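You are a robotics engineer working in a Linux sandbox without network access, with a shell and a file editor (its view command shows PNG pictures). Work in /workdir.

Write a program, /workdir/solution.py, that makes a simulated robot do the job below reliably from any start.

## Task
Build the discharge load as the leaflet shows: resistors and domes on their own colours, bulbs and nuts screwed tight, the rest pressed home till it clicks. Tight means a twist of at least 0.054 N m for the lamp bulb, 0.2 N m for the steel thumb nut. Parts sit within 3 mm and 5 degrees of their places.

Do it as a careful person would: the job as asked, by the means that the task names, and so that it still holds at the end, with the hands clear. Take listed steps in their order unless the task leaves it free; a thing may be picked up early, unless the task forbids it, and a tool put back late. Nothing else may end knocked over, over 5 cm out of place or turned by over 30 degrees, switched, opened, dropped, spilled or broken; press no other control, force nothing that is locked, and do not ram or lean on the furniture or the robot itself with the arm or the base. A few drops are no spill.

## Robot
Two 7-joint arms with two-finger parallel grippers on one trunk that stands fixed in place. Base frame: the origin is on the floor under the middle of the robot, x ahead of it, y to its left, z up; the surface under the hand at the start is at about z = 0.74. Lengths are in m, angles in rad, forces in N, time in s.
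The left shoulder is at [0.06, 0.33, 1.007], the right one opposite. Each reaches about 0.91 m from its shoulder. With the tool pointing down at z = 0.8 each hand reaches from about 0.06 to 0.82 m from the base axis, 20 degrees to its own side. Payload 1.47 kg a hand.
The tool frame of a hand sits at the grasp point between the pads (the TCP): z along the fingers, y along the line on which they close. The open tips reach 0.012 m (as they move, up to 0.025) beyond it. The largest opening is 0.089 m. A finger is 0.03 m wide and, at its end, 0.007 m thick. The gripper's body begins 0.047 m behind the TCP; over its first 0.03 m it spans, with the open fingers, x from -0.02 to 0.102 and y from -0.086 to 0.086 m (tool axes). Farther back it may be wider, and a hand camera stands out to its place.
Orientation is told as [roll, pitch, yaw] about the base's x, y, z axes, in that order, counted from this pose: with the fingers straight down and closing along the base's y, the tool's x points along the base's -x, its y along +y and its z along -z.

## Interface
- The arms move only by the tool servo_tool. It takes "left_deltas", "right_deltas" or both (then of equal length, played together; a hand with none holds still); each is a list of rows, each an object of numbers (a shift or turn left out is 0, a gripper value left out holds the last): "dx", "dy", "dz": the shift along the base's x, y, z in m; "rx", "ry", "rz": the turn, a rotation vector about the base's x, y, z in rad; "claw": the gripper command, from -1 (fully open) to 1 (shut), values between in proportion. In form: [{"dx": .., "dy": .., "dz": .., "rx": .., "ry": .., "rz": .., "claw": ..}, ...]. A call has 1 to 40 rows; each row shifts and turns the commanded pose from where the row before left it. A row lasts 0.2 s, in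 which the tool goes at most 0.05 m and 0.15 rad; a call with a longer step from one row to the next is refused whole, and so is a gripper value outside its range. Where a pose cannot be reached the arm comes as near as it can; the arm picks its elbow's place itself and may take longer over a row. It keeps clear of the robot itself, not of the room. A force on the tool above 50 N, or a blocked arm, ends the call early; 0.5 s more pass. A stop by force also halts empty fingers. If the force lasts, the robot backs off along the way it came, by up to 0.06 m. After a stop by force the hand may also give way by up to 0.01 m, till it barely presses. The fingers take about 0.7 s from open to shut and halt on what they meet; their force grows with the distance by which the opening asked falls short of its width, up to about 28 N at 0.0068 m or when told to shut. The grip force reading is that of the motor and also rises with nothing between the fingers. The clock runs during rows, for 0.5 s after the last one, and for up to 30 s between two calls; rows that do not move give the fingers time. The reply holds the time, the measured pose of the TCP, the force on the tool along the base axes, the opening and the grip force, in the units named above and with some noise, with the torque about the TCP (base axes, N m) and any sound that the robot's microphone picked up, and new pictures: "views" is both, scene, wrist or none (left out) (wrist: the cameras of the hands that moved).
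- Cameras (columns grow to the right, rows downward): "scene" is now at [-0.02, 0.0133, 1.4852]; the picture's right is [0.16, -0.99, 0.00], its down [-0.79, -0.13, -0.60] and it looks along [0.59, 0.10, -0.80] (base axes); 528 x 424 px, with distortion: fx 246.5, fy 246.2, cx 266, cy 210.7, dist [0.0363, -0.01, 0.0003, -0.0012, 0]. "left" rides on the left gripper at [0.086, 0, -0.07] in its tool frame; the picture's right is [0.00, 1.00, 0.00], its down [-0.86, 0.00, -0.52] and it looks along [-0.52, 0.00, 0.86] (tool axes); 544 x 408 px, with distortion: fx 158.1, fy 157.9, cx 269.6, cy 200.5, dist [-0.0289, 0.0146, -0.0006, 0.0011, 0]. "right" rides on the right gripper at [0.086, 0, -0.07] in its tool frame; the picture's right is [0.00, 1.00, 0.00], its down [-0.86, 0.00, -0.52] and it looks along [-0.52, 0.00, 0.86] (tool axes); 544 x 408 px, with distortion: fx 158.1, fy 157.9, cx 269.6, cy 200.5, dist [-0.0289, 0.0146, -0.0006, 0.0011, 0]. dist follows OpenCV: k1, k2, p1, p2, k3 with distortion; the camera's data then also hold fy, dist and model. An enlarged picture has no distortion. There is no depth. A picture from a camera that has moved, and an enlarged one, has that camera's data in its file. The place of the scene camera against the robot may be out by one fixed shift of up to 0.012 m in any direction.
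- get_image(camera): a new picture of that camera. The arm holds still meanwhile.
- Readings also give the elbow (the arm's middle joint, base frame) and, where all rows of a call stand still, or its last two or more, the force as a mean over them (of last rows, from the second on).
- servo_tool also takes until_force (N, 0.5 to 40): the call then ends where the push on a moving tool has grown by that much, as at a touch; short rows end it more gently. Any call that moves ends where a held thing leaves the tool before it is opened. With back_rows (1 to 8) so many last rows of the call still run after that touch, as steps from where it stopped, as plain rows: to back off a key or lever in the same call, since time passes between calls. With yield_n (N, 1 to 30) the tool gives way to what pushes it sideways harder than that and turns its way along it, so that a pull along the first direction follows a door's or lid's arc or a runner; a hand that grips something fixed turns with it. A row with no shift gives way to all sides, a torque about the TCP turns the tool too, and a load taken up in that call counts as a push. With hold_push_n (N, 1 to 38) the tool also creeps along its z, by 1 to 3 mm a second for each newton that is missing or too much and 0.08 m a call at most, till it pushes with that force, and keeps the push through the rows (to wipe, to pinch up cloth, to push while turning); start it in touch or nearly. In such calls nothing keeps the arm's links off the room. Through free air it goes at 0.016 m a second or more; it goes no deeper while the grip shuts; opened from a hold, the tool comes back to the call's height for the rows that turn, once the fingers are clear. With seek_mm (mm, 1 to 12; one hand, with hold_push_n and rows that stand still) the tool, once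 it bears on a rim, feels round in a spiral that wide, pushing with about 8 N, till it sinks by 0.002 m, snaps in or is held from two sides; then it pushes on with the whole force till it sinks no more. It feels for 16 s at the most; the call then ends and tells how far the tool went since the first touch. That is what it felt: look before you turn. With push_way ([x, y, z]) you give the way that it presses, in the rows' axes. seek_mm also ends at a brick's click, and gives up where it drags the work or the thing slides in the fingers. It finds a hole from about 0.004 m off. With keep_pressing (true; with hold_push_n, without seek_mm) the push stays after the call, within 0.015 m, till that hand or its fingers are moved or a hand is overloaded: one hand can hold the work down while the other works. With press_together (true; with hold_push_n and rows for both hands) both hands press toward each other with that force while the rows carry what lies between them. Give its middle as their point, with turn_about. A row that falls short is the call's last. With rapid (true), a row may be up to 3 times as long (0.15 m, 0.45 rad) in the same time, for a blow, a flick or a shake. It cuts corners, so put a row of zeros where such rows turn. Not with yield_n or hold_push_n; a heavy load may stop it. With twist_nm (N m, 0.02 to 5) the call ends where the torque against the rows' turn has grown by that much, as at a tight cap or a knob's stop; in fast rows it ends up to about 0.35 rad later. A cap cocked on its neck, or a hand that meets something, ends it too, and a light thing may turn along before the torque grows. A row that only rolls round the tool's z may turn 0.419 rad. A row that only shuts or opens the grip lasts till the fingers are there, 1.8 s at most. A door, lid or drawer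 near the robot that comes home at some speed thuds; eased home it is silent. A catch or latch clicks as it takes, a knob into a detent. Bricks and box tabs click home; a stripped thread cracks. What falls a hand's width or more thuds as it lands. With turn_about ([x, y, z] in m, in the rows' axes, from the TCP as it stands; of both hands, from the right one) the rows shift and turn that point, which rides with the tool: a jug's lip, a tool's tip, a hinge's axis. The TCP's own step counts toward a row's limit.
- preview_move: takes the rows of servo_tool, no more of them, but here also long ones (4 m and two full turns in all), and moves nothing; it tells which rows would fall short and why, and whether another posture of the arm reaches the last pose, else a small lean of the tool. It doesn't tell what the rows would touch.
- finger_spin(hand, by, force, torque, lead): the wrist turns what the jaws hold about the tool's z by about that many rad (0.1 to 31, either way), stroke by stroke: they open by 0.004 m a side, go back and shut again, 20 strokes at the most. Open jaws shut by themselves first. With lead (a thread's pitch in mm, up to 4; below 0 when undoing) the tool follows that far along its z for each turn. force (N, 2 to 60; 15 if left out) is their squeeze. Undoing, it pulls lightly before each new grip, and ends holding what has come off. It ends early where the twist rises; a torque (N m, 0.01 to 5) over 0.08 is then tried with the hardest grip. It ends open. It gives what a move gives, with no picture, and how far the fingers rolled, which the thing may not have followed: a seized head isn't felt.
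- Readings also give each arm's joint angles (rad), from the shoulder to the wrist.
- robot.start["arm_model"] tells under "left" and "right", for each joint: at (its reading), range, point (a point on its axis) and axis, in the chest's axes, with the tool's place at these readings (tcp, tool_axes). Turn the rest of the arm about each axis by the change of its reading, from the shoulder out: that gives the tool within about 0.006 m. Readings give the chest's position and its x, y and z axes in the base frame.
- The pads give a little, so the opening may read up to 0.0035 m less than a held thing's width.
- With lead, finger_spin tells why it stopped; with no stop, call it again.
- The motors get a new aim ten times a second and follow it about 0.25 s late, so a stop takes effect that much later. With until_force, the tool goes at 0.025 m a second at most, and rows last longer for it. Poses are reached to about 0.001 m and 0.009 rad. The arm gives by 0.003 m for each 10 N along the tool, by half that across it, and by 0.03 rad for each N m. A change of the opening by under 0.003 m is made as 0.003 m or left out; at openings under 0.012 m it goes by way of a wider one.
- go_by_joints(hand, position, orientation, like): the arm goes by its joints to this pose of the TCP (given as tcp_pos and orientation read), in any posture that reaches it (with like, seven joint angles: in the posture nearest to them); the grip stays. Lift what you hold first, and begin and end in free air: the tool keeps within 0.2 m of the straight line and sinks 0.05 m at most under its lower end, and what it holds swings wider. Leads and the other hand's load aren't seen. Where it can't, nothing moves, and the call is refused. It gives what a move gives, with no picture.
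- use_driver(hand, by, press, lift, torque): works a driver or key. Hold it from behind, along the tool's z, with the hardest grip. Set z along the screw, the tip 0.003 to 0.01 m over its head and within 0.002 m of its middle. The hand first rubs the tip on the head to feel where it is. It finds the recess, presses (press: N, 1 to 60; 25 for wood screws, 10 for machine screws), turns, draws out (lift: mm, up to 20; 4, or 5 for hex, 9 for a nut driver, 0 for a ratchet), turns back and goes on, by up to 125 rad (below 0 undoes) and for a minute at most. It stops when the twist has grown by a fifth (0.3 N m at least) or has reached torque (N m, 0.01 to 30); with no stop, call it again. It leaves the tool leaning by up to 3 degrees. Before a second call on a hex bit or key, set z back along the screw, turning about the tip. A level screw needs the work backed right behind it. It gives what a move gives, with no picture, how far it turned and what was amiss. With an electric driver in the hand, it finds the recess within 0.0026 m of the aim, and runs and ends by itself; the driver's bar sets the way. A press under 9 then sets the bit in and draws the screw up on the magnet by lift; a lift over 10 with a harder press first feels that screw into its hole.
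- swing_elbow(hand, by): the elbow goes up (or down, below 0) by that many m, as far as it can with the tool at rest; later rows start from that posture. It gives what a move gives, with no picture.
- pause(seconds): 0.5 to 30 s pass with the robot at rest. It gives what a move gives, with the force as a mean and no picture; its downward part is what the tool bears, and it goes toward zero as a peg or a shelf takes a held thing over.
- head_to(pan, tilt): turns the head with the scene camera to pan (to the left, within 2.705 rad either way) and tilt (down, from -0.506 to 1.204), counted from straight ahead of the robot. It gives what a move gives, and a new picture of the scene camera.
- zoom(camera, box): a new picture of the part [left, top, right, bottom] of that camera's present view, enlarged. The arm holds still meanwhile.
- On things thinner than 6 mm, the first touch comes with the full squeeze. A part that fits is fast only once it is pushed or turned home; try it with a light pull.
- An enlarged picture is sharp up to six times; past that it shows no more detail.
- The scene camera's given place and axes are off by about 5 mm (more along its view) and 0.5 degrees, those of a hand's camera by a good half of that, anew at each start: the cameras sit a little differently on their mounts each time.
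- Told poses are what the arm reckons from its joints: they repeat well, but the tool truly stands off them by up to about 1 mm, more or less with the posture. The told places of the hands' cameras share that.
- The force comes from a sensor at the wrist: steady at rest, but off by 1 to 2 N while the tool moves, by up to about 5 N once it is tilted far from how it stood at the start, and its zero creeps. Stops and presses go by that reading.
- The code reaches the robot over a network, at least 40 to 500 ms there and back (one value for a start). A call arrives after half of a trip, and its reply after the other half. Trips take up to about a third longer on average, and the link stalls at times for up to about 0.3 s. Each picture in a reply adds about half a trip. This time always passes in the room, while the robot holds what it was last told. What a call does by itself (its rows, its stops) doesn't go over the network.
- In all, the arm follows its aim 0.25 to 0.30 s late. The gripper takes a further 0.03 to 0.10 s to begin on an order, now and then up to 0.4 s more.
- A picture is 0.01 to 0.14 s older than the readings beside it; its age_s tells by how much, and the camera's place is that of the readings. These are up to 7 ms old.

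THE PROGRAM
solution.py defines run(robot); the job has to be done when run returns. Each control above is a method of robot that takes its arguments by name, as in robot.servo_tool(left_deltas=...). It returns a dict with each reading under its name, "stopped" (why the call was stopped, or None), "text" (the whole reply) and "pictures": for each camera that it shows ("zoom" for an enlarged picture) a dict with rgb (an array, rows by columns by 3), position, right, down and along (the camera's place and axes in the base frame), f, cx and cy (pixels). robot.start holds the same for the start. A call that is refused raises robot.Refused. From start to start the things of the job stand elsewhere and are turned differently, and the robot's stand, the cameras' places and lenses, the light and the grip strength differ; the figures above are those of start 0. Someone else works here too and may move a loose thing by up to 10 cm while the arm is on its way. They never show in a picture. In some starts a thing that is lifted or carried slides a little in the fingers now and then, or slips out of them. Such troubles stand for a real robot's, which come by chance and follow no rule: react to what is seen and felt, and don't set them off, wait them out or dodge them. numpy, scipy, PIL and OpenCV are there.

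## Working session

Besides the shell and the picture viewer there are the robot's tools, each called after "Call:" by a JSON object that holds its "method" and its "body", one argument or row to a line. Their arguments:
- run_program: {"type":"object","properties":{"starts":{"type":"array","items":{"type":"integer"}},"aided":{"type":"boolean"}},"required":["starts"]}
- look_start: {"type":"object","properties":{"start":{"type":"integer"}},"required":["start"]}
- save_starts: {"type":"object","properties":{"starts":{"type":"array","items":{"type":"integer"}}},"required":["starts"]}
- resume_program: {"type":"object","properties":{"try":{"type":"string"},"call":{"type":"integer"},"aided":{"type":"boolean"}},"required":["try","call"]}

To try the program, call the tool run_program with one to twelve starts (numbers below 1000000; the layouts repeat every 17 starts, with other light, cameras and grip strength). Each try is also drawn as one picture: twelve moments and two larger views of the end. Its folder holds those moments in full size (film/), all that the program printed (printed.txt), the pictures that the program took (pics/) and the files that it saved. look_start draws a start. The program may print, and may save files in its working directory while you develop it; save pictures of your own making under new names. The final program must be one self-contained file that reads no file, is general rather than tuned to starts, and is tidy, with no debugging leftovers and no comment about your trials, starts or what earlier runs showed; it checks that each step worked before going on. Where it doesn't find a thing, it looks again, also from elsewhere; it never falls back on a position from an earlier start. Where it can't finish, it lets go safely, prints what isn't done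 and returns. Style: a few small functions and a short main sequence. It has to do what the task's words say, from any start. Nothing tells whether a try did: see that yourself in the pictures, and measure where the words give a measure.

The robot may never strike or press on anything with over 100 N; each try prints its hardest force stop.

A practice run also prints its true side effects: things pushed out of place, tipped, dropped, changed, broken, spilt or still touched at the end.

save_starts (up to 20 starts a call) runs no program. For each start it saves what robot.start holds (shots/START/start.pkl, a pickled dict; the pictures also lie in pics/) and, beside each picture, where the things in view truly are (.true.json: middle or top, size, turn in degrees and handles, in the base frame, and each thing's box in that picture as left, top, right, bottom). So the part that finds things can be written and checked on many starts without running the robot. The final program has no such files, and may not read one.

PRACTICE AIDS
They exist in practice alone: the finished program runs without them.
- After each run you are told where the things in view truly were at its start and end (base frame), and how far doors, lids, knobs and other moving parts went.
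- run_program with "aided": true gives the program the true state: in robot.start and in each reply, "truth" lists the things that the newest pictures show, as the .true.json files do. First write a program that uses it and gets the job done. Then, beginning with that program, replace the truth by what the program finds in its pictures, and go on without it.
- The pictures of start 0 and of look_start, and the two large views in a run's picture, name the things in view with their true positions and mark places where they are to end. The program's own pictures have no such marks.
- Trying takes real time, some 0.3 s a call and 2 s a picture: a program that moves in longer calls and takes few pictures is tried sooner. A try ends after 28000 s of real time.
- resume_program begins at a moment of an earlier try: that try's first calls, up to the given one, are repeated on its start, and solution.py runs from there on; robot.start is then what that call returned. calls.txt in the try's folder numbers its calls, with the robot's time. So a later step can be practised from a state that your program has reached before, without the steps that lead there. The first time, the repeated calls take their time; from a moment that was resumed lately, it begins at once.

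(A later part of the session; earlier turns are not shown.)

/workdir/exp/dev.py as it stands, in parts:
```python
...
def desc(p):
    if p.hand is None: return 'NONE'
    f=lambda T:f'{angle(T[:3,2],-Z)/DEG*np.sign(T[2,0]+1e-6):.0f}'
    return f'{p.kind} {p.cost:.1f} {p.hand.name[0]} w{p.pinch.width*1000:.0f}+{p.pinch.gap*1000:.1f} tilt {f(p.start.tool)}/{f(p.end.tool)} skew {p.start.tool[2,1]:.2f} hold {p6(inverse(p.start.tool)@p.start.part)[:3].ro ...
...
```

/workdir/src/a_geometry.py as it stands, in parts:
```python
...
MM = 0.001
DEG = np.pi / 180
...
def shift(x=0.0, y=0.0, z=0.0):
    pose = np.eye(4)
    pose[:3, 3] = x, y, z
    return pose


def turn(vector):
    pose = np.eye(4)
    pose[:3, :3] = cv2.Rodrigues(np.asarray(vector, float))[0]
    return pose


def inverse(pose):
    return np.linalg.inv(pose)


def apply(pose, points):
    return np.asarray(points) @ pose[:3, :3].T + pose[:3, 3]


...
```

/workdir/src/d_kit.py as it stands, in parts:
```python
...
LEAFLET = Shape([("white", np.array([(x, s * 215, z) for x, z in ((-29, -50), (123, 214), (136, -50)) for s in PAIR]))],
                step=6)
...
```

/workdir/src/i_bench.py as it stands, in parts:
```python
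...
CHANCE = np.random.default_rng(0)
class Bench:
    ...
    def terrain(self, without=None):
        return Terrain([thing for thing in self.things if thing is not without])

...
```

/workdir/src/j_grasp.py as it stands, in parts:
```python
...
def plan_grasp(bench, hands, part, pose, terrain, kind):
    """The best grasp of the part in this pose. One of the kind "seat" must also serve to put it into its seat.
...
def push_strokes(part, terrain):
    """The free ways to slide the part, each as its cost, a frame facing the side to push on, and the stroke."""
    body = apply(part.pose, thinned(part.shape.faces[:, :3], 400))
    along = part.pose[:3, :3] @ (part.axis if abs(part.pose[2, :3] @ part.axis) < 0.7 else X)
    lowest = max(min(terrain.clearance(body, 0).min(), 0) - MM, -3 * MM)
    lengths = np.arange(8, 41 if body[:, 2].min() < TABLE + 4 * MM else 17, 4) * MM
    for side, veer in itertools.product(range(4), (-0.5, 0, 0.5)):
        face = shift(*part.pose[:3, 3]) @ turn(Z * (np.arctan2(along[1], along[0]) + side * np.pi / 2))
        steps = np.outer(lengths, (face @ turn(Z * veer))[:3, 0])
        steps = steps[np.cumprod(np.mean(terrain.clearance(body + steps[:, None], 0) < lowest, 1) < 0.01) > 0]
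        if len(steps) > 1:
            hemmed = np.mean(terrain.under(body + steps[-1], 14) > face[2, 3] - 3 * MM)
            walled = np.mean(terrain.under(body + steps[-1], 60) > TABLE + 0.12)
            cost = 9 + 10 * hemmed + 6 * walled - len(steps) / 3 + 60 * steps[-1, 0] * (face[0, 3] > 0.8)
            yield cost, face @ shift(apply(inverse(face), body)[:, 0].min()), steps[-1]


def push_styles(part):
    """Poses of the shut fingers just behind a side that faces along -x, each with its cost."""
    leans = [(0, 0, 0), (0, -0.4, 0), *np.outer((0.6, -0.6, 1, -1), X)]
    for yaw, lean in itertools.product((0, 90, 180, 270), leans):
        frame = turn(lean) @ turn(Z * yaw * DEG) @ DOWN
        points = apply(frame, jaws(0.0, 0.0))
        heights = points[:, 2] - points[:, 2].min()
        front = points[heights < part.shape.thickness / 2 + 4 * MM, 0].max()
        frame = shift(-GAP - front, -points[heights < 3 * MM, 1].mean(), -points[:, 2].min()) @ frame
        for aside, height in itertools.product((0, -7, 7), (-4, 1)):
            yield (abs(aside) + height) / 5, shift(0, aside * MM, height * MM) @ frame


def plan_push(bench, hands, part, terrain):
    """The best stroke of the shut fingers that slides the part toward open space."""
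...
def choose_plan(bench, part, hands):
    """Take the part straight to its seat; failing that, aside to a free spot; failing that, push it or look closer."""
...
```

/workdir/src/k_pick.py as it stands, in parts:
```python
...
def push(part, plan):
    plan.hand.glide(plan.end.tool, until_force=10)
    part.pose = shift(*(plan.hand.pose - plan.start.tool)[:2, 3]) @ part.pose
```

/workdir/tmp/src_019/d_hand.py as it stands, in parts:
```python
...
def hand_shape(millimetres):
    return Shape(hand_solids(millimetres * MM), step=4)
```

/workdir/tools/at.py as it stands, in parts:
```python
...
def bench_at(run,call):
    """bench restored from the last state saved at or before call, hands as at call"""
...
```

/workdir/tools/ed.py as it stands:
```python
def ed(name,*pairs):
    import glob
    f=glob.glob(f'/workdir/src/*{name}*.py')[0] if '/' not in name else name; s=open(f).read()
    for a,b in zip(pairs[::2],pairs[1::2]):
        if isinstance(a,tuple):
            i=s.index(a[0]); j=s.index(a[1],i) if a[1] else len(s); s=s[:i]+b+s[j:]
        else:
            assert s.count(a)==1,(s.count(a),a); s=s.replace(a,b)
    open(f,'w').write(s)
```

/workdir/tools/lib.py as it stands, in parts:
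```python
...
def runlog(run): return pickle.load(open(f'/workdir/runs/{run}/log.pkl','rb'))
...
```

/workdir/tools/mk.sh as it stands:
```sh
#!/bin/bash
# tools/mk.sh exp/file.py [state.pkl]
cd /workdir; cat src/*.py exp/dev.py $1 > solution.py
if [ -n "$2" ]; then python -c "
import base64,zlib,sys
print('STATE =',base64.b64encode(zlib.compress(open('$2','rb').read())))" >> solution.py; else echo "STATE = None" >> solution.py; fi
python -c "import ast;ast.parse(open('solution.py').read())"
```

```bash
cd /workdir && cat src/h_hand.py src/i_bench.py
```

```text
# ---------------------------------------------------------------- one arm with its hand and camera

class Trouble(Exception):
    """A step did not go as it should."""


# Balls that cover the arm: the link that each rides on, and its place from the shoulder with all joints at zero.
LINKS = [2, 2, 2, 3, 3, 4, 4, 5, 5]
BALLS = np.array([(0, 0, 170), (52, 60, 293), (52, -60, 293), (-15, 0, 376), (-25, 0, 466), (-25, 0, 556), (-25, 0, 636),
                  (-101, 0, 626), (-101, 0, 686)]) * MM


class Hand:
    def __init__(self, robot, name):
        self.robot, self.name = robot, name
        self.aim, self.correction = np.eye(4), np.eye(4)
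        self.load = self.hold = None
        self.held_width, self.clicked = 0.0, False
        self.set_lift(0.0)
        self.note(robot.start)
        picture = robot.get_image(camera=name)["pictures"][name]
        self.lens, self.mount = lens_of(picture), inverse(self.pose) @ camera_pose(picture)

    def set_lift(self, lift):
        """Allow for the hand standing this much higher than its arm tells."""
        self.lift = Z * lift
        self.arm = Arm(self.robot.start["arm_model"][self.name], self.robot.start["chest position"] + self.lift)

    def note(self, reply):
        position, orientation, self.posture, self.force, self.torque, self.width = (
            np.array(reply[f"{self.name}_{key}"], float)
            for key in ("tcp_pos", "orientation", "joint angles", "ft_force", "torque", "width"))
        self.pose = shift(*position + self.lift) @ turn(Rotation.from_euler("xyz", orientation).as_rotvec()) @ DOWN
        self.clicked = "snap" in reply.get("heard", "") or self.clicked and "pop" not in reply.get("heard", "")
        if apart(self.aim, self.pose, 0.1) > 3 * MM:
            self.aim = self.pose
        if self.load and self.width < self.held_width - 4 * MM:
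            self.load = None
            raise Trouble("it slipped from the fingers")
        return reply

    def rest(self):
        return self.note(self.robot.pause(seconds=0.5))

    def play(self, rows, **options):
        return self.note(self.robot.servo_tool(**{f"{self.name}_deltas": rows}, **options))

    def glide(self, *goals, step=0.005, **options):
        """Go straight from pose to pose."""
        legs = [np.r_[(b - a)[:3, 3], turn_between(a, b)] for a, b in zip([self.aim, *goals], goals)]
        counts = np.array([max(np.linalg.norm(leg[:3]) / step, np.linalg.norm(leg[3:]) / 0.1) for leg in legs])
        counts = np.int64(counts * min(1, (40 - len(legs)) / (counts.sum() + 1e-6))) + 1
        self.aim = goals[-1]
        return self.play([dict(zip(("dx", "dy", "dz", "rx", "ry", "rz"), (leg / count).tolist()))
                          for leg, count in zip(legs, counts) for _ in range(count)], **options)

    def grip(self, width):
        return self.play([{"claw": float(np.clip(1 - 2 * width / WIDEST, -1, 1))}])

    def swing(self, posture, stride=0.9):
        """Go to a posture by the joints, in stretches short enough to keep to the straight way between them."""
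        count = int(np.abs(posture - self.posture)[:6].max() / stride) + 1
        for stop in np.linspace(self.posture, posture, count + 1)[1:]:
            pose = self.arm.frames([stop])[0, 6] @ self.arm.tool
            try:
                reply = self.robot.go_by_joints(
                    hand=self.name, position=(pose[:3, 3] - self.lift).tolist(), like=stop.tolist(),
                    orientation=Rotation.from_matrix((pose @ DOWN)[:3, :3]).as_euler("xyz").tolist())
                self.aim = pose
                if self.note(reply)["stopped"]:
                    raise Trouble(reply["stopped"])
            except self.robot.Refused:
                if stride < 0.2:
                    raise
                self.swing(stop, stride / 3)

    def balls(self, frames):
        links = frames[:, LINKS, :3]
        return np.einsum("pbij,bj->pbi", links[..., :3], BALLS + self.arm.shoulder) + links[..., 3]

    def skin(self):
        """Points on the hand and on its load, in the tool's frame."""
        points = thinned(hand_shape(round(self.width / MM)).edges[:, :3], 400)
        return np.vstack([points, apply(self.hold, thinned(self.load.shape.edges[:, :3], 150))]) if self.load else points

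    def look(self, point, radius):
        """An enlarged view of a point's surroundings, with the hand itself blanked out."""
        self.rest()
        x, y, depth = apply(inverse(self.pose @ self.mount @ self.correction), point)
        view = enlarged(self.robot, self.name, self.lens, np.array([x, y, radius]) / max(depth, 0.02), self.correction)
        view.pose = shift(*self.lift) @ view.pose
        for _, corners in hand_solids(self.width)[:9]:
            view.blank(apply(self.pose, corners * MM), 1 + int(view.focal * 0.012))
        return view


# ---------------------------------------------------------------- the workplace: what is where, and moving about in it

OUTWARD = turn(Z * np.pi) @ DOWN
PARKED = {"left": shift(0.3, 0.33, 1.25) @ OUTWARD, "right": shift(0.3, -0.4, 1.25) @ OUTWARD}
AREA = np.array([(0.2, -0.8), (1.05, 0.85)])
SURE, LIKELY = 0.5, 0.2
CHANCE = np.random.default_rng(0)


class Bench:
    def __init__(self, robot):
        self.robot, self.steps = robot, leaflet_steps()
        self.hands = [Hand(robot, "left"), Hand(robot, "right")]
        self.board, self.leaflet = Thing("board", BOARD), Thing("leaflet", LEAFLET, 2)
        self.parts = [part for step in self.steps for part in step]
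        self.racks = [Thing("large rack", LARGE_RACK), Thing("small rack", SMALL_RACK, 2)]
        self.things = [self.board, self.leaflet, *self.racks, *self.parts, Thing("stand", STAND, 2)]
        self.mat, self.scene_correction, self.first_survey = AREA, np.eye(4), None

    def terrain(self, without=None):
        return Terrain([thing for thing in self.things if thing is not without])

    def fitted(self):
        return [(part.shape, part.pose) for part in self.parts if part.fixed]

    def other(self, hand):
        return self.hands[hand is self.hands[0]]

    @property
    def wall(self):
        return self.mat[1, 1]

    # Moving

    def room(self, hand, postures, terrain, skin=None):
        """How far the arm keeps from each kind of obstacle, less a margin.

        With points on its hand given, those count too, and so does the other arm.
        """
        frames, other = hand.arm.frames(postures), self.other(hand)
        balls, tools = hand.balls(frames), frames[:, 6] @ hand.arm.tool
        own = np.concatenate([balls, tools[:, None, :3, 3]], axis=1)
        room = [terrain.clearance(balls[:, 3:], 60) - 0.06, self.wall - 0.09 - balls[..., 1], own[:, 5:, 0] - 0.12,
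                np.linalg.norm(balls - other.arm.shoulder, axis=2) - 0.18]
        if skin is not None:
            skin = skin @ tools[:, :3, :3].transpose(0, 2, 1) + tools[:, None, :3, 3]
            others = np.vstack([other.balls(other.arm.frames([other.posture]))[0], other.arm.shoulder,
                                apply(other.pose, [(0, 0, -0.02), (0.03, 0, -0.1)])])
            room += [terrain.clearance(skin, 20) - 0.025, self.wall - 0.03 - skin[..., 1],
                     np.linalg.norm(own[:, :, None] - others, axis=3).min(2) - 0.18]
            if hand.load:
                room += [tools[:, :2, 3] - self.mat[0] - 0.06, TABLE + 0.22 - tools[:, 2:3, 3]]
        return np.transpose([kind.min(1) for kind in room])

    def posture_for(self, hand, pose, terrain, near=None):
        """The easiest free posture for a pose, or the one closest to a given posture, and its cost."""
        postures = hand.arm.postures(pose, margin=0.1)
        if not len(postures):
            return np.inf, None
        slack = np.minimum(postures - hand.arm.limits[:, 0], hand.arm.limits[:, 1] - postures)
        costs = postures ** 2 @ (0.15, 0, 0.4, 0, 0.05, 0, 0.01) + np.exp(-slack / 0.2).sum(1) * 3
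        costs += np.exp((0.7 - postures[:, 3]) / 0.25)
        if near is not None:
            costs = np.abs(postures - near).max(1)
        postures, costs = postures[np.argsort(costs)[:40]], np.sort(costs)[:40]
        room = self.room(hand, postures, terrain).min(1)
        costs = np.where(room > 0, costs + 0.3 * np.exp(-np.abs(room) / 0.02), np.inf)
        return costs.min(), postures[costs.argmin()]

    def routes(self, hand, goal, terrain):
        """Free ways through joint space from the present posture to a goal, the most direct first."""
        skin = hand.skin()
        least = np.minimum(self.room(hand, [hand.posture, goal], terrain, skin).min(0), 0) - MM
        for spread in np.linspace(0, 0.8, 400):
            shares = np.array([[0.4 * CHANCE.random()], [1 - 0.4 * CHANCE.random()]])
            detour = hand.posture + shares * (goal - hand.posture) + CHANCE.normal(0, spread, 7)
            stops = [*np.clip(detour, *(hand.arm.limits + (0.1, -0.1)).T), goal] if spread else [goal]
            path = [np.linspace(a, b, int(np.abs(b - a).max() / 0.04) + 2) for a, b in zip([hand.posture, *stops], stops)]
            if np.all(self.room(hand, np.vstack(path), terrain, skin) > least):
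                yield stops

    def clear_over(self, hand, pose, terrain):
        """The pose, moved off the tall leaflet and raised until the hand and its load are well clear of everything."""
        skin, leaflet = hand.skin(), self.leaflet.pose
        if leaflet is not None:
            gap = LEAFLET.distances(apply(inverse(leaflet) @ pose, skin)).min()
            pose = shift(*max(0, 0.028 - gap) * unit((pose - leaflet @ shift(0.1))[:2, 3])) @ pose
        return shift(z=max(0, 0.035 - terrain.clearance(apply(pose, skin), 20).min())) @ pose

    def rise(self, hand):
        terrain = self.terrain()
        for _ in range(3):
            if apart(risen := self.clear_over(hand, hand.pose, terrain), hand.pose) > 5 * MM:
                hand.glide(at_height(hand.pose, risen), risen, step=0.01)

    def reaches(self, hand, pose, near=None):
        """Rise into free air and go to a pose, or to the lowest one in free air over it. Tells whether it got there."""
        terrain = self.terrain()
        self.rise(hand)
        cost, goal = self.posture_for(hand, self.clear_over(hand, pose, terrain), terrain, near)
        for _ in range(3 if cost < np.inf else 0):
            begun = hand.posture
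            for stops in itertools.islice(self.routes(hand, goal, terrain), 5):
                try:
                    for stop in stops:
                        hand.swing(stop)
                    return True
                except self.robot.Refused:
                    if hand.posture is not begun:
                        break
        note('NO WAY', cost, p6(pose))
        return False

    def travel(self, hand, pose, near=None):
        if not self.reaches(hand, pose, near):
            raise Trouble(f"the {hand.name} arm has no free way")

    def park(self, hand):
        if apart(hand.pose, PARKED[hand.name], 1) > 0.05:
            self.travel(hand, PARKED[hand.name])

    # Looking

    def overview(self):
        """The whole mat from the head camera, joined from enlarged pictures, with both arms out of the way."""
        for hand in self.hands:
            self.park(hand)
        lens = lens_of(self.robot.head_to(pan=0, tilt=0.9)["pictures"]["scene"])
        aims = [(x, -0.14, 0.22) for x in (-0.5, 0, 0.5)] + [(x, 0.23, 0.22) for x in (-0.72, -0.24, 0.24, 0.72)]
        return [enlarged(self.robot, "scene", lens, aim, self.scene_correction) for aim in aims]

    def find_fixtures(self, views):
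        """The mat, whose left edge lies against the wall, and the board and the leaflet on it."""
        view = overhead(views, *AREA, 2 * MM)
        mat = cv2.morphologyEx(is_mat(view.rgb) * view.open, cv2.MORPH_OPEN, np.ones((7, 7)))
        columns, rows = (np.flatnonzero(mat.mean(axis) > 0.2) for axis in (0, 1))
        self.mat = view.on_level([(columns[-1], rows[-1] - 10), (columns[0], rows[0] + 8)], TABLE)[:, :2]
        silhouettes = View(np.where(mat[..., None], MAT, PALETTE["white"][0]), view.pose, view.focal, view.centre)
        for thing, seen in ((self.board, views), (self.leaflet, [silhouettes])):
            matches = Survey(overhead(seen, *self.mat, 1.5 * MM)).seek(thing, Terrain([]))
            score, thing.pose = max(matches, key=first, default=(0, None))
            if score < LIKELY:
                raise Trouble(f"the {thing.name} is not to be seen")
            thing.pose, thing.fixed = thing.levelled(thing.pose), True

    def survey(self, views, low, high, pixel):
        view = overhead(views, np.maximum(low, self.mat[0]), np.minimum(high, self.mat[1]), pixel)
        corners = apply(self.leaflet.pose, LEAFLET.edges[:, :3])
        view.blank(corners[corners[:, 2] < (TABLE + 3 * view.eye[2]) / 4], int(0.012 / pixel))
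        view.screens = [(PLINTH, self.board.pose)]
        return Survey(view)

    def check_places(self, survey):
        """Confirm the things that are still where they were. Returns the others, each with its leads so far."""
        doubtful = {}
        for thing in self.things:
            if thing.pose is None and all(hand.load is not thing for hand in self.hands):
                doubtful[thing] = []
            elif thing.pose is not None and not thing.fixed and survey.view.frames(thing.shape, thing.pose, self.fitted()):
                thing.score, thing.pose = survey.settle(thing.shape, thing.pose)
                if thing.score * thing.trust(thing.pose) < SURE:
                    doubtful[thing], thing.pose = [(1.3, thing.pose)], None
            if thing.pose is not None:
                survey.explain(thing.shape, thing.pose)
        return doubtful

    def take_stock(self, survey, wanted=None):
        """Bring up to date where the loose things in a survey are, taking most pains over the one that is wanted."""
        def accept(score, thing, pose):
            thing.pose, thing.score = pose, score
            survey.explain(thing.shape, pose)
            del doubtful[thing]

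        def best_lead(things):
            return max(((favour * thing.trust(pose) * score, thing, pose) for thing in things
                        for favour, pose in doubtful[thing] if favour * (score := survey.rate(thing.shape, pose)[0]) > LIKELY),
                       key=first, default=(0,))

        doubtful = self.check_places(survey)
        for thing in sorted(doubtful, key=lambda thing: -thing.shape.girth * thing.shape.radius):
            expected = doubtful[thing] or wanted in (None, thing)
            doubtful[thing] = doubtful[thing] + [(1, pose) for _, pose in survey.seek(thing, Terrain(self.racks, solids=1))]
            if (lead := best_lead([thing]))[0] > SURE:
                accept(*lead)
            elif not expected:
                del doubtful[thing]
        if wanted in doubtful:
            doubtful[wanted] += [(0.85, pose) for _, pose in survey.seek(wanted, self.terrain(), anyhow=True)]
        while (lead := best_lead(doubtful))[0]:
            accept(*lead)

    def sight_board(self, views):
        """Where the board seems to be in the views of one camera, as a view, points on the board and their pixels."""
        middle = self.board.pose[:2, 3]
        survey = Survey(overhead(views, middle - (0.2, 0.3), middle + (0.2, 0.3), MM))
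        rough = survey.settle(BOARD, survey.rate(BOARD, self.board.pose, 0.05, 3)[1])[1]
        view = views[0] if len(views) == 1 else survey.view
        pose, share = fit_pose([view], BOARD, rough, [5 * MM] * 3 + [DEG] * 3, (5, 4, 3, 2, 1.2, 0.8, 0.6))
        points = view.outline(BOARD, pose)[0]
        note('board seen', p6(pose), share)
        return [(views[0], points, views[0].project(apply(pose, points)))] if share > 0.35 else []

    def align(self, sightings, camera_spread, board_spread):
        """Move the board to where all sightings agree, and return the correction of the camera's pose."""
        def misses(values):
            board, correction = nudged(self.board.pose, values[:6] * board_spread), nudge(values[6:] * camera_spread)
            gaps = [view.project(apply(view.pose @ inverse(view.pose @ correction) @ board, points)) - pixels
                    for view, points, pixels in sightings]
            return np.r_[np.vstack(gaps).ravel() / 5, values]

        values = least_squares(misses, np.zeros(12)).x; res=misses(values).std()*5
        self.board.pose = nudged(self.board.pose, values[:6] * board_spread)
        note('aligned', p6(self.board.pose), p6(nudge(values[6:] * camera_spread)), res)
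        return nudge(values[6:] * camera_spread)

    def calibrate(self, hand):
        """Find how the hand's camera truly sits, from views of the board from several sides."""
        sightings = []
        middle = apply(self.board.pose, (-0.01, 0.07 * np.sign(hand.arm.shoulder[1]), 0.03))
        outward = np.arctan2(*(middle - hand.arm.shoulder)[1::-1])
        for yaw, lean in ((-120, -10), (-55, 20), (0, -10), (55, 20), (120, -10)):
            if self.reaches(hand, shift(*middle) @ turn(Z * outward) @ turn(-Y * 0.2) @ turn(Z * yaw * DEG) @ OUTWARD
                            @ turn(Y * lean * DEG) @ shift(-0.06, 0, -0.13)):
                sightings += self.sight_board([hand.look(middle, 0.15)])
        if len(sightings) < 2:
            raise Trouble(f"the {hand.name} hand does not see the board")
        hand.correction = hand.correction @ self.align(
            sightings, [4 * MM] * 3 + [0.5 * DEG] * 3, (0.03, 0.03, 2 * MM, 0.1 * DEG, 0.1 * DEG, 2 * DEG))
        hand.set_lift(TABLE - self.board.pose[2, 3])
        self.board.pose = self.board.levelled(self.board.pose)
        self.park(hand)

    def get_ready(self):
        views = self.overview()
        self.find_fixtures(views)
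        for hand in self.hands:
            self.calibrate(hand)
        self.scene_correction = self.align(self.sight_board(views), [8 * MM] * 3 + [0.6 * DEG] * 3, np.zeros(6))
        views, board = self.overview(), self.board.pose
        self.find_fixtures(views)
        self.board.pose = board
        self.first_survey = self.survey(views, *self.mat, MM)
        self.take_stock(self.first_survey)
```

```bash
cd /workdir && cat src/a_geometry.py src/d_hand.py src/d_things.py src/g_terrain.py; cat tmp/g1.py; cat exp/dev.py; cat exp/off.py exp/drop.py
```

```text
import collections
import functools
import itertools

import cv2
import numpy as np
from scipy.optimize import least_squares
from scipy.spatial import ConvexHull
from scipy.spatial.transform import Rotation

MM = 0.001
DEG = np.pi / 180
TABLE = 0.74
X, Y, Z = np.eye(3)
DOWN = np.diag([-1.0, 1.0, -1.0, 1.0])


# ---------------------------------------------------------------- poses (4 x 4 matrices)

def shift(x=0.0, y=0.0, z=0.0):
    pose = np.eye(4)
    pose[:3, 3] = x, y, z
    return pose


def turn(vector):
    pose = np.eye(4)
    pose[:3, :3] = cv2.Rodrigues(np.asarray(vector, float))[0]
    return pose


def inverse(pose):
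    return np.linalg.inv(pose)


def apply(pose, points):
    return np.asarray(points) @ pose[:3, :3].T + pose[:3, 3]


def unit(vectors):
    return vectors / (np.linalg.norm(vectors, axis=-1, keepdims=True) + 1e-12)


def turn_between(first, second):
    return Rotation.from_matrix(second[:3, :3] @ first[:3, :3].T).as_rotvec()


def angle(first, second):
    return np.arccos(np.clip(unit(first) @ unit(second), -1, 1))


def apart(first, second, lever=0.01):
    """How far two poses are from each other, with their turn counted at about this lever."""
    return np.linalg.norm((first - second) * (lever, lever, lever, 1))


def swung(pose, yaw):
    """The pose turned about the upright through its own place."""
    return nudged(pose, (0, 0, 0, 0, 0, yaw))


def at_height(pose, other):
    """The pose raised or lowered to the height of the other."""
    return shift(z=(other - pose)[2, 3]) @ pose


def nudged(pose, values):
    """The pose shifted by the first three values and turned in its place by the next three."""
    return shift(*(pose[:3, 3] + values[:3])) @ turn(values[3:6]) @ shift(*-pose[:3, 3]) @ pose


def first(pair):
    return pair[0]


# ---------------------------------------------------------------- the hand's shape, in mm along the tool's axes

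WIDEST = 0.089


def tip_reach(width):
    """How far the finger tips are beyond the TCP; the fingers swing on links 55 mm long."""
    return np.sqrt(0.055 ** 2 - (width / 2 - 0.009) ** 2) - 0.030


def slab(*sections):
    """A solid through rectangles, each given as (x from, x to, y from, y to, z)."""
    return "black", np.array([(x, y, z) for *xs, y0, y1, z in sections for x in xs for y in (y0, y1)], float)


def finger_solids(width, side):
    y, z = side * width / MM / 2, tip_reach(width) / MM
    return [slab((-15, 15, y, y + side * 7, z), (-15, 15, y, y + side * 7, z - 40)),
            slab((-15, 15, y + side * 5, y + side * 12, z - 12), (-15, 15, y + side * 5, y + side * 12, z - 40)),
            slab((-15, 15, y + side * 5, y + side * 17, z - 41), (-15, 15, side * 13, side * 27, -72)),
            slab((-8, 8, y + side * 8, y + side * 14, z - 38), (-8, 8, y + side * 14, y + side * 33, z - 57),
                 (-8, 8, side * 30, y + side * 44, z - 73), (-8, 8, side * 30, side * 50, -95))]


def hand_solids(width):
    return [*finger_solids(width, -1), *finger_solids(width, 1),
            slab((-20, 20, -46, 46, -47), (-32, 32, -52, 52, -95), (-38, 38, -44, 44, -150)),
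            slab((-60, -30, -17, 17, -88), (-60, -30, -17, 17, -126)),
            slab((30, 42, -6, 6, -130), (84, 96, -6, 6, -86)),
            slab((95, 99, -14, 14, -63), (74, 112, -14, 14, -77), (74, 112, -14, 14, -88), (86, 90, -14, 14, -102)),
            rod("white", 40, (-185, -150), sides=12)]


@functools.cache
def hand_shape(millimetres):
    return Shape(hand_solids(millimetres * MM), step=4)


# ---------------------------------------------------------------- the things on the table

UPRIGHT, UPSIDE_DOWN, ON_STAND = np.eye(4), turn(Y * np.pi), shift(z=0.016)
ON_FACE, ON_SIDE, TIPPING = turn(Y * np.pi / 2), turn(X * np.pi / 2), turn(Y * np.pi / 3)
ROUND = 24


class Thing:
    """A thing with its pose (None while it is lost). It looks the same `fold` times in a turn about its axis."""

    def __init__(self, name, shape, fold=1, ways=(UPRIGHT,), axis=Z):
        self.name, self.shape, self.fold, self.ways, self.axis = name, shape, fold, ways, axis
        self.pose, self.fixed, self.score, self.false_leads = None, False, 0.0, []

    def trust(self, pose):
        """What a sighting in this place is worth, after the close looks there that did not bear one out."""
        return 0.6 ** sum(np.linalg.norm((pose - lead)[:2, 3]) < 0.025 for lead in self.false_leads)

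    def resting(self, way):
        return shift(z=TABLE - np.min(self.shape.corners @ way[2, :3])) @ way

    def rests(self, step=10):
        """The different poses in which it may lie on the table, over the origin."""
        for way in self.ways:
            period = 180 if self.axis is Y else 360 / self.fold if abs(way[2, 2]) > 0.9 else 360
            yield from (swung(self.resting(way), yaw * DEG) for yaw in np.arange(-period / 2, period / 2, step))

    def tumbles(self):
        """The thing turned every way about the origin."""
        for tilt in np.arange(0, 91 if self.axis is Y else 181, 22.5) * DEG:
            yaws = np.linspace(0, 360, int(1 + (36 if self.fold == ROUND else 18) * np.sin(tilt)), endpoint=False)
            for yaw, roll in itertools.product(yaws, np.arange(0, 360 / self.fold, 22.5)):
                yield (turn(Z * yaw * DEG) @ turn(Y * tilt) @ turn(Z * roll * DEG)
                       @ turn(np.cross(self.axis, Z) * np.pi / 2))

    def levelled(self, pose):
        """The nearest pose in which it lies flat on the table."""
        up = pose[2, :3]
        if self.fold == ROUND:
            level = self.axis * np.sign(up @ self.axis) if abs(up @ self.axis) > 0.7 else up * (1 - self.axis)
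        else:
            level = up * (np.abs(up) == np.abs(up).max())
        way = shift(*-pose[:3, 3]) @ pose @ turn(unit(np.cross(level, up)) * angle(level, up))
        return shift(*pose[:2, 3]) @ self.resting(way)

    def lookalikes(self, pose):
        """This pose, and the one that only a close look tells from it."""
        return pose, pose @ (turn(Z * np.pi / 2) if self.shape is RELAY else UPSIDE_DOWN)

    def alike(self, pose):
        """All the poses that cannot be told from this one; a round thing on its side gets one with a level axis."""
        if self.fold == ROUND and abs(pose[2, :3] @ self.axis) < 0.8:
            up, side = pose[2, :3], np.cross(self.axis, X)
            pose = pose @ turn(self.axis * np.arctan2(up @ side, up @ X))
        poses = [pose @ turn(self.axis * 2 * np.pi * k / self.fold) for k in range(self.fold)]
        return poses + [pose @ turn(Z * np.pi) for pose in poses if self.axis is Y]


class Part(Thing):
    """A thing to be fitted: its seat on the board, how far over the seat it enters (mm), and where it can be pinched.

    It is either screwed in, or pressed home with the finger tips `spread` mm apart. When it lies upside down, it is
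    turned over by setting it down in the `halfway` pose.
    """

    def __init__(self, name, seat, entry, pinches, *looks, thread=None, spread=0, halfway=ON_FACE):
        super().__init__(name, *looks)
        self.seat, self.entry = shift(*np.multiply(seat, MM)), entry * MM
        self.pinches, self.thread, self.spread, self.halfway = pinches, thread, spread * MM, halfway
        self.moves, self.misses, self.aims = 0, 0, itertools.cycle((0, 1.7, -1.7, 0, 3.2, -3.2))
        self.found, self.placed, self.clicked = None, False, False


GAP = 3 * MM
Pinch = collections.namedtuple("Pinch", "frame width patch gap")
Thread = collections.namedtuple("Thread", "pitch tight")


def pinch(axis, width, size, at=(0, 0, 0)):
    """Jaws closing along an axis of a part, on two patches of this size around this place (mm)."""
    frame = shift(*np.multiply(at, MM)) @ turn(np.cross(Y, axis) * np.pi / 2)
    patch = [(u * size[0], 0, v * size[1]) for u in np.linspace(-0.5, 0.5, 15) for v in np.linspace(-0.5, 0.5, 15)]
    return Pinch(frame, width * MM, np.unique(patch, axis=0) * MM, GAP)


def endwise(width, size):
    return [pinch(Z, width, size), pinch(-Z, width, size)]


def leaflet_steps():
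    """The parts, grouped into the leaflet's steps."""
    resistors = [Part(f"{colour} resistor", (x, 85.1, 39), 11.4, [pinch(X, 18, (96, 0))],
                      cartridge(colour, 8.9, 100, 12.9), ROUND, [UPRIGHT], Y)
                 for colour, x in (("green", 34), ("brown", 0), ("blue", -34))]
    bulbs = [Part("bulb", (44, y, 54), 15,
                  [pinch(Y, 22, (0, 17), 9.5 * Z), pinch(Y, 13.5, (0, 12), -16 * Z), *endwise(52, (3, 3))],
                  BULB, ROUND, [ON_FACE], thread=Thread(2.8, 0.054)) for y in (-42, -98)]
    fuses = [Part("fuse", (x, -62, 40.2), 11.4, [pinch(X, 14.1, (48, 0)), pinch(Y, 51, (9, 9))], FUSE, ROUND, [UPRIGHT], Y)
             for x in (-19, -49)]
    relay = Part("relay", (44, -156, 43.5), 12, [pinch(axis, 28, (26, 27), 6 * Z) for axis in (X, Y)] + endwise(41, (2, 2)),
                 RELAY, 2, [ON_FACE, ON_SIDE], spread=13)
    plugs = [Part("link plug", (x, -150, 43.2), 16.5,
                  [pinch(Y, 32, (11, 22), 8 * Z), pinch(X, 12.6, (30, 22), 8 * Z), *endwise(40, (3, 3))],
                  PLUG, 2, [ON_FACE], spread=14) for x in (-12, -50)]
    domes = [Part(f"{colour} dome", (44, y, 57), 52, [pinch(Y, 36.8, (0, 50)), *endwise(58, (3, 3))],
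                  dome(colour), ROUND, [UPRIGHT, ON_FACE], spread=18) for colour, y in (("red", -42), ("green", -98))]
    cover = Part("fuse cover", (-34, -62, 38.3), 26, [pinch(X, 57.5, (62, 30)), pinch(Y, 67, (54, 30))],
                 COVER, 2, spread=38)
    bridge = Part("fan bridge", (0, 85.1, 73.2), 19,
                  [pinch(X, 68, (60, 4), -3.4 * Z), *[pinch(X, 30, (40, 4), (0, s * 59, -3.4)) for s in PAIR],
                   *[pinch(Y, 68, (12, 9), (s * 26, 0, 0)) for s in PAIR]],
                  BRIDGE, 2, [UPRIGHT, ON_STAND], spread=50, halfway=TIPPING)
    nuts = [Part("thumb nut", (0, y, 78.3), 15, [pinch(Y, 24.6, (0, 9), 2 * Z)], NUT, ROUND, thread=Thread(1.0, 0.2))
            for y in (13, 157.2)]
    fan = Part("fan", (0, 85.1, 84.5), 7, [pinch(Y, 60, (52, 24))], FAN, 4, spread=47)
    guard = Part("fan guard", (0, 85.1, 99.3), 5, [pinch(Y, 59, (0, 9), 3 * Z)], GUARD, ROUND, spread=41, halfway=TIPPING)
    return [resistors, bulbs + fuses, [relay, *plugs], [*domes, cover], [bridge], nuts, [fan], [guard]]


# ---------------------------------------------------------------- what stands in the way

class Terrain:
    """The heights of the things on the table, on a grid of 1 mm."""

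    LOW, CELLS = np.array([-0.1, -0.85]), np.array([1250, 1750])

    def __init__(self, things, solids=None):
        self.heights, self.widened = np.full(self.CELLS, TABLE, np.float32), {}
        for thing in (thing for thing in things if thing.pose is not None):
            for hull in thing.shape.hulls[:solids]:
                self.add(apply(thing.pose, hull.points), np.unique(hull.equations.round(7), axis=0) @ inverse(thing.pose))

    def cells(self, points):
        return np.clip(np.int64((points[..., :2] - self.LOW) / MM + 0.5), 0, self.CELLS - 1)

    def add(self, corners, planes):
        area = tuple(map(slice, self.cells(corners.min(0)), self.cells(corners.max(0)) + 1))
        inside = 0.5 * MM - (np.moveaxis(np.mgrid[area], 0, 2) * MM + self.LOW) @ planes[:, :2].T - planes[:, 3]
        upward = planes[:, 2] > -1e-6
        top = (inside[..., upward] / (planes[upward, 2] + 2e-6)).min(2)
        bottom = (inside[..., ~upward] / planes[~upward, 2]).max(2)
        self.heights[area] = np.maximum(self.heights[area], np.where(top > bottom, top, 0))

    def under(self, points, margin):
        """The greatest height within this many mm of each point."""
        if margin not in self.widened:
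            brush = cv2.getStructuringElement(cv2.MORPH_ELLIPSE if margin < 9 else cv2.MORPH_RECT, [2 * margin + 1] * 2)
            self.widened[margin] = cv2.dilate(self.heights, brush)
        return self.widened[margin].take(self.cells(points) @ (self.CELLS[1], 1))

    def clearance(self, points, margin):
        return points[..., 2] - self.under(points, margin)
exec(open('/workdir/tools/at.py').read())
note=print
for run,c,k in (('028_start74',468,8),('028_start82',348,6),('028_start82',379,6),('028_start82',448,6)):
    b=bench_at(run,c); part=b.parts[k]; part.misses=0; t=time.time(); choose_plan(b,part,b.hands); print(time.time()-t)


import pickle, time, traceback, base64, zlib, os
LOG = []
def p6(T): return np.r_[T[:3,3]*1000,Rotation.from_matrix(T[:3,:3]).as_rotvec()/DEG].round(1)
def note(*a):
    with open('notes.txt', 'a') as f: print(f'[{len(LOG)}]', *[round(float(x),4) if isinstance(x,float) else x for x in a], file=f)
def show(views, items, k=1):
    ims=[]
    for view in views:
        im=np.ascontiguousarray(np.clip(view.rgb*(0.6+0.4*view.open[...,None]),0,255).astype(np.uint8)[...,::-1])
        for shape,pose in items:
            p,n=view.outline(shape,pose)
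            for a in view.project(apply(pose,p)): cv2.circle(im,(int(a[0]*16),int(a[1]*16)),8,(255,0,255),-1,cv2.LINE_AA,4)
        ims.append(im)
    cv2.imwrite(f'v{len(LOG):04d}.jpg',np.hstack(ims),[1,92])
def desc(p):
    if p.hand is None: return 'NONE'
    f=lambda T:f'{angle(T[:3,2],-Z)/DEG*np.sign(T[2,0]+1e-6):.0f}'
    return f'{p.kind} {p.cost:.1f} {p.hand.name[0]} w{p.pinch.width*1000:.0f}+{p.pinch.gap*1000:.1f} tilt {f(p.start.tool)}/{f(p.end.tool)} skew {p.start.tool[2,1]:.2f} hold {p6(inverse(p.start.tool)@p.start.part)[:3].round()}'+(f' stroke {p6(p.end.tool)[:3]-p6(p.start.tool)[:3]}' if p.kind=='push' else '')
def where(tag, hand, target, r):
    note(tag, p6(shift(*-target[:3,3]) @ hand.pose @ hand.hold @ inverse(target) @ shift(*target[:3,3])), hand.force, hand.torque, hand.width, '|', *[f'{k[-12:]}={v}' for k,v in r.items() if k not in hand.robot.start and k!='pictures' and 'allow' not in k and 'mean' not in k and 'so far' not in k and 'stopped' not in k])
def save(b):
    st=dict(mat=b.mat,sc=b.scene_correction,things=[{k:v for k,v in t.__dict__.items() if k in ('pose','fixed','found','placed','clicked')} for t in b.things],hands=[(h.mount,h.correction,h.lens,h.load and b.things.index(h.load),h.hold,h.lift[2]) for h in b.hands])
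    pickle.dump(st,open(f'state{len(LOG):04d}.pkl','wb'))
def restore(b,st):
    b.mat=st['mat']; b.scene_correction=st['sc']
    for t,d in zip(b.things,st['things']): t.__dict__.update(d)
    for h,(h.mount,h.correction,h.lens,l,h.hold,lift) in zip(b.hands,st['hands']): h.load=l and b.things[l]; h.set_lift(lift)
_ready=Bench.get_ready
def _get_ready(b):
    if STATE:
        restore(b,pickle.loads(zlib.decompress(base64.b64decode(STATE))))
        for h in b.hands: h.note(b.robot.start)
        if not any(h.load for h in b.hands): b.first_survey=b.survey(b.overview(),*b.mat,MM)
    else: _ready(b)
    note('lost', [t.name for t in b.things if t.pose is None]); hook(b)
Bench.get_ready=_get_ready
def hook(b): pass
main=run
np.set_printoptions(precision=4, suppress=True, linewidth=200)
class Logged:
    def __init__(self, robot):
        self.r = robot; self.start = robot.start; self.Refused = robot.Refused
    def __getattr__(self, name):
        def call(**kw):
            t = time.time()
            try: r = getattr(self.r, name)(**kw)
            except self.Refused as e:
                LOG.append((name, kw, {}, time.time() - t)); note('REFUSED', name, str(e)[:300]); raise
            s = {k: v for k, v in r.items() if k != 'pictures'}
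            s['pictures'] = {c: {k: v for k, v in p.items() if k != 'rgb'} for c, p in r.get('pictures', {}).items()}
            LOG.append((name, kw, s, time.time() - t))
            if r.get('stopped') and 'as much as was asked' not in r['stopped']: note('stopped:', name, r['stopped'][:200])
            if r.get('heard'): note('heard:', name, r['heard'])
            for k in r:
                if 'out of reach' in k: note('SHORT', k, str(r[k])[:100])
            return r
        return call
def run(robot):
    t = time.time()
    try: main(Logged(robot))
    except Exception: note(traceback.format_exc()); print(traceback.format_exc()[-600:])
    finally:
        note('real time', time.time() - t, 'in calls', sum(l[3] for l in LOG))
        pickle.dump((robot.start, LOG), open('log.pkl', 'wb'))
def tr(pose):
    for l in LOG[::-1]:
        t=l[2].get('truth')
        if t:
            t=t['things'] if isinstance(t,dict) else t
            t=[x for x in t if 'centre' in x]
            x=min(t,key=lambda x:np.linalg.norm(x['centre']-pose[:3,3]))
            return f"TRUE {x['name'][-6:]} d={((x['centre']-pose[:3,3])*1000).round(1)} tilt {x.get('tilt')} yaw {x.get('yaw')} own {angle(pose[:3,2],Z)/DEG:.0f}"
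        if l[0]=='zoom': return ''
def hook(b):
    b.steps=[[p for p in b.parts[3:10] if p.pose[0,3]>.8]]
_insert, _do_step, DROPPED = insert, do_step, set()
def insert(bench, hand, stance):
    part = hand.load
    if part in DROPPED: return _insert(bench, hand, stance)
    DROPPED.add(part)
    for _ in range(9):
        if bench.reaches(hand, shift(*CHANCE.uniform(-0.05, 0.02, 1), *CHANCE.uniform(-0.05, 0.05, 1)) @ stance.tool, stance.posture): break
    note('DROP', p6(hand.pose @ hand.hold)); hand.load = None; hand.grip(hand.width + 0.01); hand.rest()
    raise Trouble('dropped on purpose')
def do_step(bench, parts):
    try: _do_step(bench, parts)
    except Trouble as t: note('STEP FAILED', t); print(t)
def hook(b):
    b.steps = b.steps[:3] if b.board.pose[1, 3] < -0.02 else b.steps[3:] + b.steps[2:3]
```

```bash
cd /workdir && python tools/b.py 029_start82 | cut -c1-260 | head -20; grep -n "fuse" runs/029_start82/notes.txt | head -8 | cut -c1-250; grep -n "at grasp" runs/029_start82/notes.txt | head -3 | cut -c1-200; cat tools/at.py; ls runs/029_start82 | head -40
```

```text
62 bulb 3: aside8.8r R0.62/d1 aside7.2r R0.63/d1
87 bulb 3: seat4.8r nw R0.68/d1 seat4.7r t7.3 I7.1/0.78 sp sp sp I-1./0.89
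132 fuse 6: aside12.4r R0.62/d1 push11.8r
147 fuse 6: seat13.4r push12.1r R0.51/d1 push11.4r
166 fuse 6: seat13.5r push11.7r R0.49/d2 push11.4r
185 fuse 6: seat13.6r push11.6r R0.49/d2 push11.6r
204 fuse 6: seat13.6r push11.4r R0.48/d1 push11.3r
223 fuse 6: seat13.6r push11.5r R0.52/d2 push11.3r
241 fuse 6: seat13.7r push11.2r R0.49/d2 push11.8r
260 fuse 6: seat18.0r push11.7r R0.51/d3 push12.5r
279 fuse 6: seat17.2r push11.5r R0.49/d2 push11.6r
298 fuse 6: seat17.0r push11.1r R0.54/d2 push11.4r
317 fuse 6: seat13.8r push11.4r R0.48/d1 push11.3r
335 fuse 6: seat13.6r push11.5r R0.50/d1 push11.3r
real time 991.7316 in calls 603.7458
47:[132] ===== fuse 6
48:[132] plan fuse aside 12.4 r w51+6.0 tilt 61/61 skew 0.12 hold [-12.   0.  24.]
49:[143] refined fuse [ 894.  -230.2  746.4   86.2 -157.7   -0.6] [0.62 0.71 0.62 0.72 0.51 0.62] TRUE e fuse d=[ 0.  -0.8  0.6] tilt 0 yaw -33.0 own 180
50:[143] plan fuse push 11.8 r w0+0.0 tilt 57/57 skew -0.00 hold [-8. 15. 28.] stroke [ 19.2 -35.1   0. ]
52:[147] ===== fuse 6
53:[147] plan fuse seat 13.4 r w14+3.0 tilt 40/37 skew -0.26 hold [-16.  -0.  24.]
54:[156] plan fuse push 12.1 r w0+0.0 tilt 57/57 skew -0.00 hold [-8. 15. 28.] stroke [ 18.8 -35.3   0. ]
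55:[162] refined fuse [ 894.2 -230.5  746.   -86.   157.9    0.7] [0.51 0.61 0.51 0.61 0.47 0.51] TRUE e fuse d=[-0.2 -0.5  1. ] tilt 0 yaw -33.0 own 179
21:[79] at grasp [ 0.  -0.2 -0.3 -0.1 -0.   0. ] [-0.271  1.37   0.536  0.775  0.323  0.595 -1.655] [-0.2577  1.388   0.4665  0.748   0.4286  0.6183 -1.7243]
29:[102] at grasp [ 0.5  0.1 -0.6 -0.  -0.2 -0.1] [ 0.953  0.38   0.18   2.232 -1.129  0.599 -1.037] [ 0.9029  0.4074  0.2314  2.223  -1.1695  0.6099 -1.0043]
51:[145] at grasp [-0.6 -0.2  0.6 -0.1  0.2  0. ] [-0.264  1.312  0.52   0.935  0.735  0.649 -1.761] [-0.2036  1.3526  0.3725  0.7939  0.8419  0.7634 -1.7543]
exec(open('/workdir/tools/lib.py').read())
def bench_at(run,call):
    """bench restored from the last state saved at or before call, hands as at call"""
    s,L=runlog(run)
    class R:
        start=s
        def get_image(camera): return s
    b=Bench(R); f=[f for f in sorted(glob.glob(f'/workdir/runs/{run}/state*.pkl')) if int(f[-8:-4])<=call][-1]
    restore(b,pickle.load(open(f,'rb')))
    r=[l[2] for l in L[:call] if 'left_tcp_pos' in l[2]][-1]
    for h in b.hands: h.note(r)
    return b
calls.txt
film
film.png
log.pkl
notes.txt
pics
printed.txt
solution.py
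state0062.pkl
state0087.pkl
state0113.pkl
state0123.pkl
state0132.pkl
state0147.pkl
state0166.pkl
state0185.pkl
state0204.pkl
state0223.pkl
state0241.pkl
state0260.pkl
state0279.pkl
state0298.pkl
state0317.pkl
state0335.pkl
v0072.jpg
v0077.jpg
v0100.jpg
v0109.jpg
v0112.jpg
v0123.jpg
v0132.jpg
v0143.jpg
v0162.jpg
v0181.jpg
v0200.jpg
v0219.jpg
v0237.jpg
v0256.jpg
v0275.jpg
v0294.jpg
```

```bash
cd /workdir && cat > tmp/g2.py <<'E'
exec(open('/workdir/tools/at.py').read())
note=print
import matplotlib; matplotlib.use('Agg')
E
python -c "import matplotlib" ; cat > tmp/g2.py <<'E'
exec(open('/workdir/tools/at.py').read())
note=print
b=bench_at('029_start82',144); part=b.parts[6]
part.pose=shift(.894,-.2302,.7464)@turn(np.array([86.2,-157.7,-0.6])*DEG)
s,L=runlog('029_start82')
for i in range(142,148):
    r=L[i][2]; print(i,L[i][0],r.get('right_tcp_pos'),r.get('right_ft_force'),r.get('right_width'),r.get('stopped'))
p=plan_push(b,[b.hands[1]],part,b.terrain(without=part)); print(desc(p))
im=np.full((800,800,3),255,np.uint8)
def dot(P,c):
    for q in P: cv2.circle(im,(int(400-(q[1]+.2302)*5000),int(400-(q[0]-.894)*5000)),1,c,-1)
dot(apply(part.pose,part.shape.faces[:,:3]),(0,160,0))
dot([q for q in apply(b.leaflet.pose,LEAFLET.faces[:,:3]) if q[2]<.76],(0,0,0))
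for st,c in((p.start,(255,0,0)),(p.end,(0,0,255))):
    P=apply(st.tool,hand_shape(0).faces[:,:3]); dot(P[P[:,2]<.754],c); print(P[:,2].min())
cv2.imwrite('tmp/a.png',im)
E
python tmp/g2.py
```

```text
142 zoom None None None None
143 servo_tool [0.8809, -0.2627, 0.8179] [0.0, 0.1, -0.2] 0.0 None
144 servo_tool [0.8498, -0.2239, 0.7682] [-0.3, -0.1, -0.2] 0.0 None
145 servo_tool [0.8686, -0.2599, 0.7695] [0.2, -0.1, 0.4] 0.0 None
146 servo_tool [0.8681, -0.2602, 0.8149] [0.0, 0.1, -0.2] 0.0 None
147 servo_tool [0.8682, -0.26, 0.8149] [0.0, 0.2, -0.1] 0.07 None
push 11.8 r w0+0.0 tilt 57/57 skew -0.00 hold [-8. 15. 28.] stroke [ 19.19 -35.09   0.  ]
0.7437364917837954
0.7437364917837954Traceback (most recent call last):
  File "<string>", line 1, in <module>
    import matplotlib
ModuleNotFoundError: No module named 'matplotlib'
```

View /workdir/tmp/a.png

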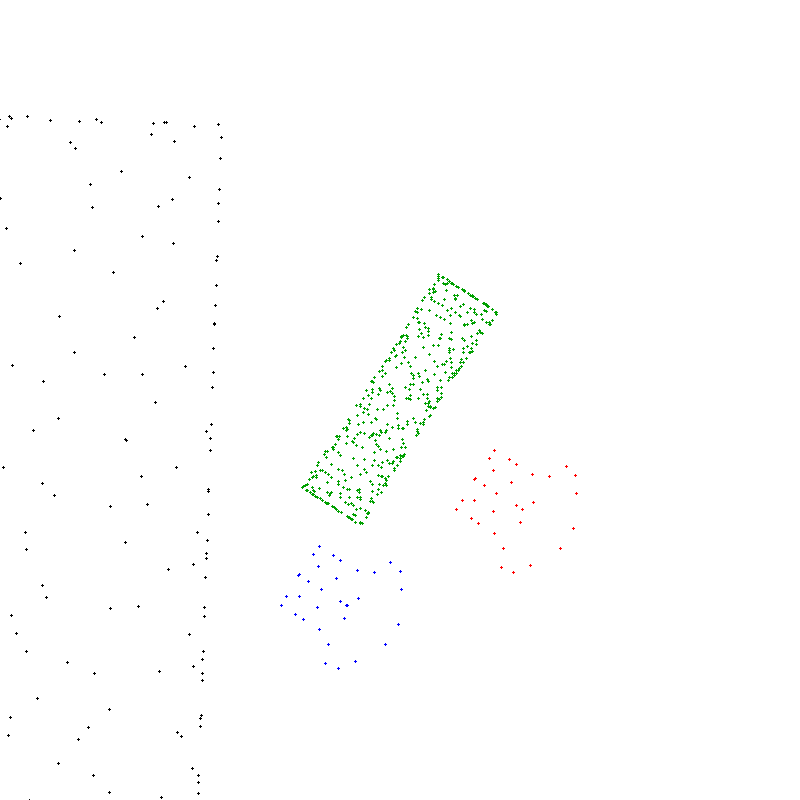

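```bash
cd /workdir && cat > tmp/e1.py <<'E'
exec(open('/workdir/tools/ed.py').read())
ed('j_grasp',
"""            yield cost, face @ shift(apply(inverse(face), body)[:, 0].min()), steps[-1]
""",
"""            depths, widths, _ = apply(inverse(face), body).T
            for aside in np.multiply((0, -0.2, 0.2), min(np.ptp(widths), 0.035)):
                yield (cost + abs(aside) / 0.005 + part.pushes * (1 + CHANCE.random()),
                       face @ shift(depths.min(), aside - veer * 8 * MM), steps[-1])
""",
"""        for aside, height in itertools.product((0, -7, 7), (-4, 1)):
            yield (abs(aside) + height) / 5, shift(0, aside * MM, height * MM) @ frame
""",
"""        for height in (-4, 1):
            yield height / 5, shift(z=height * MM) @ frame
""")
ed('k_pick',"""    part.pose = shift(*(plan.hand.pose - plan.start.tool)[:2, 3]) @ part.pose
""","""    part.pose, part.pushes = shift(*(plan.hand.pose - plan.start.tool)[:2, 3]) @ part.pose, part.pushes + 1
""")
ed('d_things',"""        self.moves, self.misses, self.aims = 0, 0, itertools.cycle((0, 1.7, -1.7, 0, 3.2, -3.2))
""","""        self.moves = self.pushes = self.misses = 0
        self.aims = itertools.cycle((0, 1.7, -1.7, 0, 3.2, -3.2))
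""")
E
python tmp/e1.py; cat >> tmp/g2.py <<'E'
for k in range(4):
    part.pushes=k; t=time.time(); choose_plan(b,part,[b.hands[1]]); print(time.time()-t)
T=b.terrain(without=part)
print(desc(plan_grasp(b,b.hands,part,part.pose,T,'seat')));print(desc(plan_grasp(b,b.hands,part,part.pose,T,'aside')))
E
python tmp/g2.py | tail -14; tools/mk.sh exp/off.py
```

```text
142 zoom None None None None
143 servo_tool [0.8809, -0.2627, 0.8179] [0.0, 0.1, -0.2] 0.0 None
144 servo_tool [0.8498, -0.2239, 0.7682] [-0.3, -0.1, -0.2] 0.0 None
145 servo_tool [0.8686, -0.2599, 0.7695] [0.2, -0.1, 0.4] 0.0 None
146 servo_tool [0.8681, -0.2602, 0.8149] [0.0, 0.1, -0.2] 0.0 None
147 servo_tool [0.8682, -0.26, 0.8149] [0.0, 0.2, -0.1] 0.07 None
NONETraceback (most recent call last):
  File "/workdir/tmp/g2.py", line 15, in <module>
    P=apply(st.tool,hand_shape(0).faces[:,:3]); dot(P[P[:,2]<.754],c); print(P[:,2].min())
            ^^^^^^^
AttributeError: 'NoneType' object has no attribute 'tool'
```

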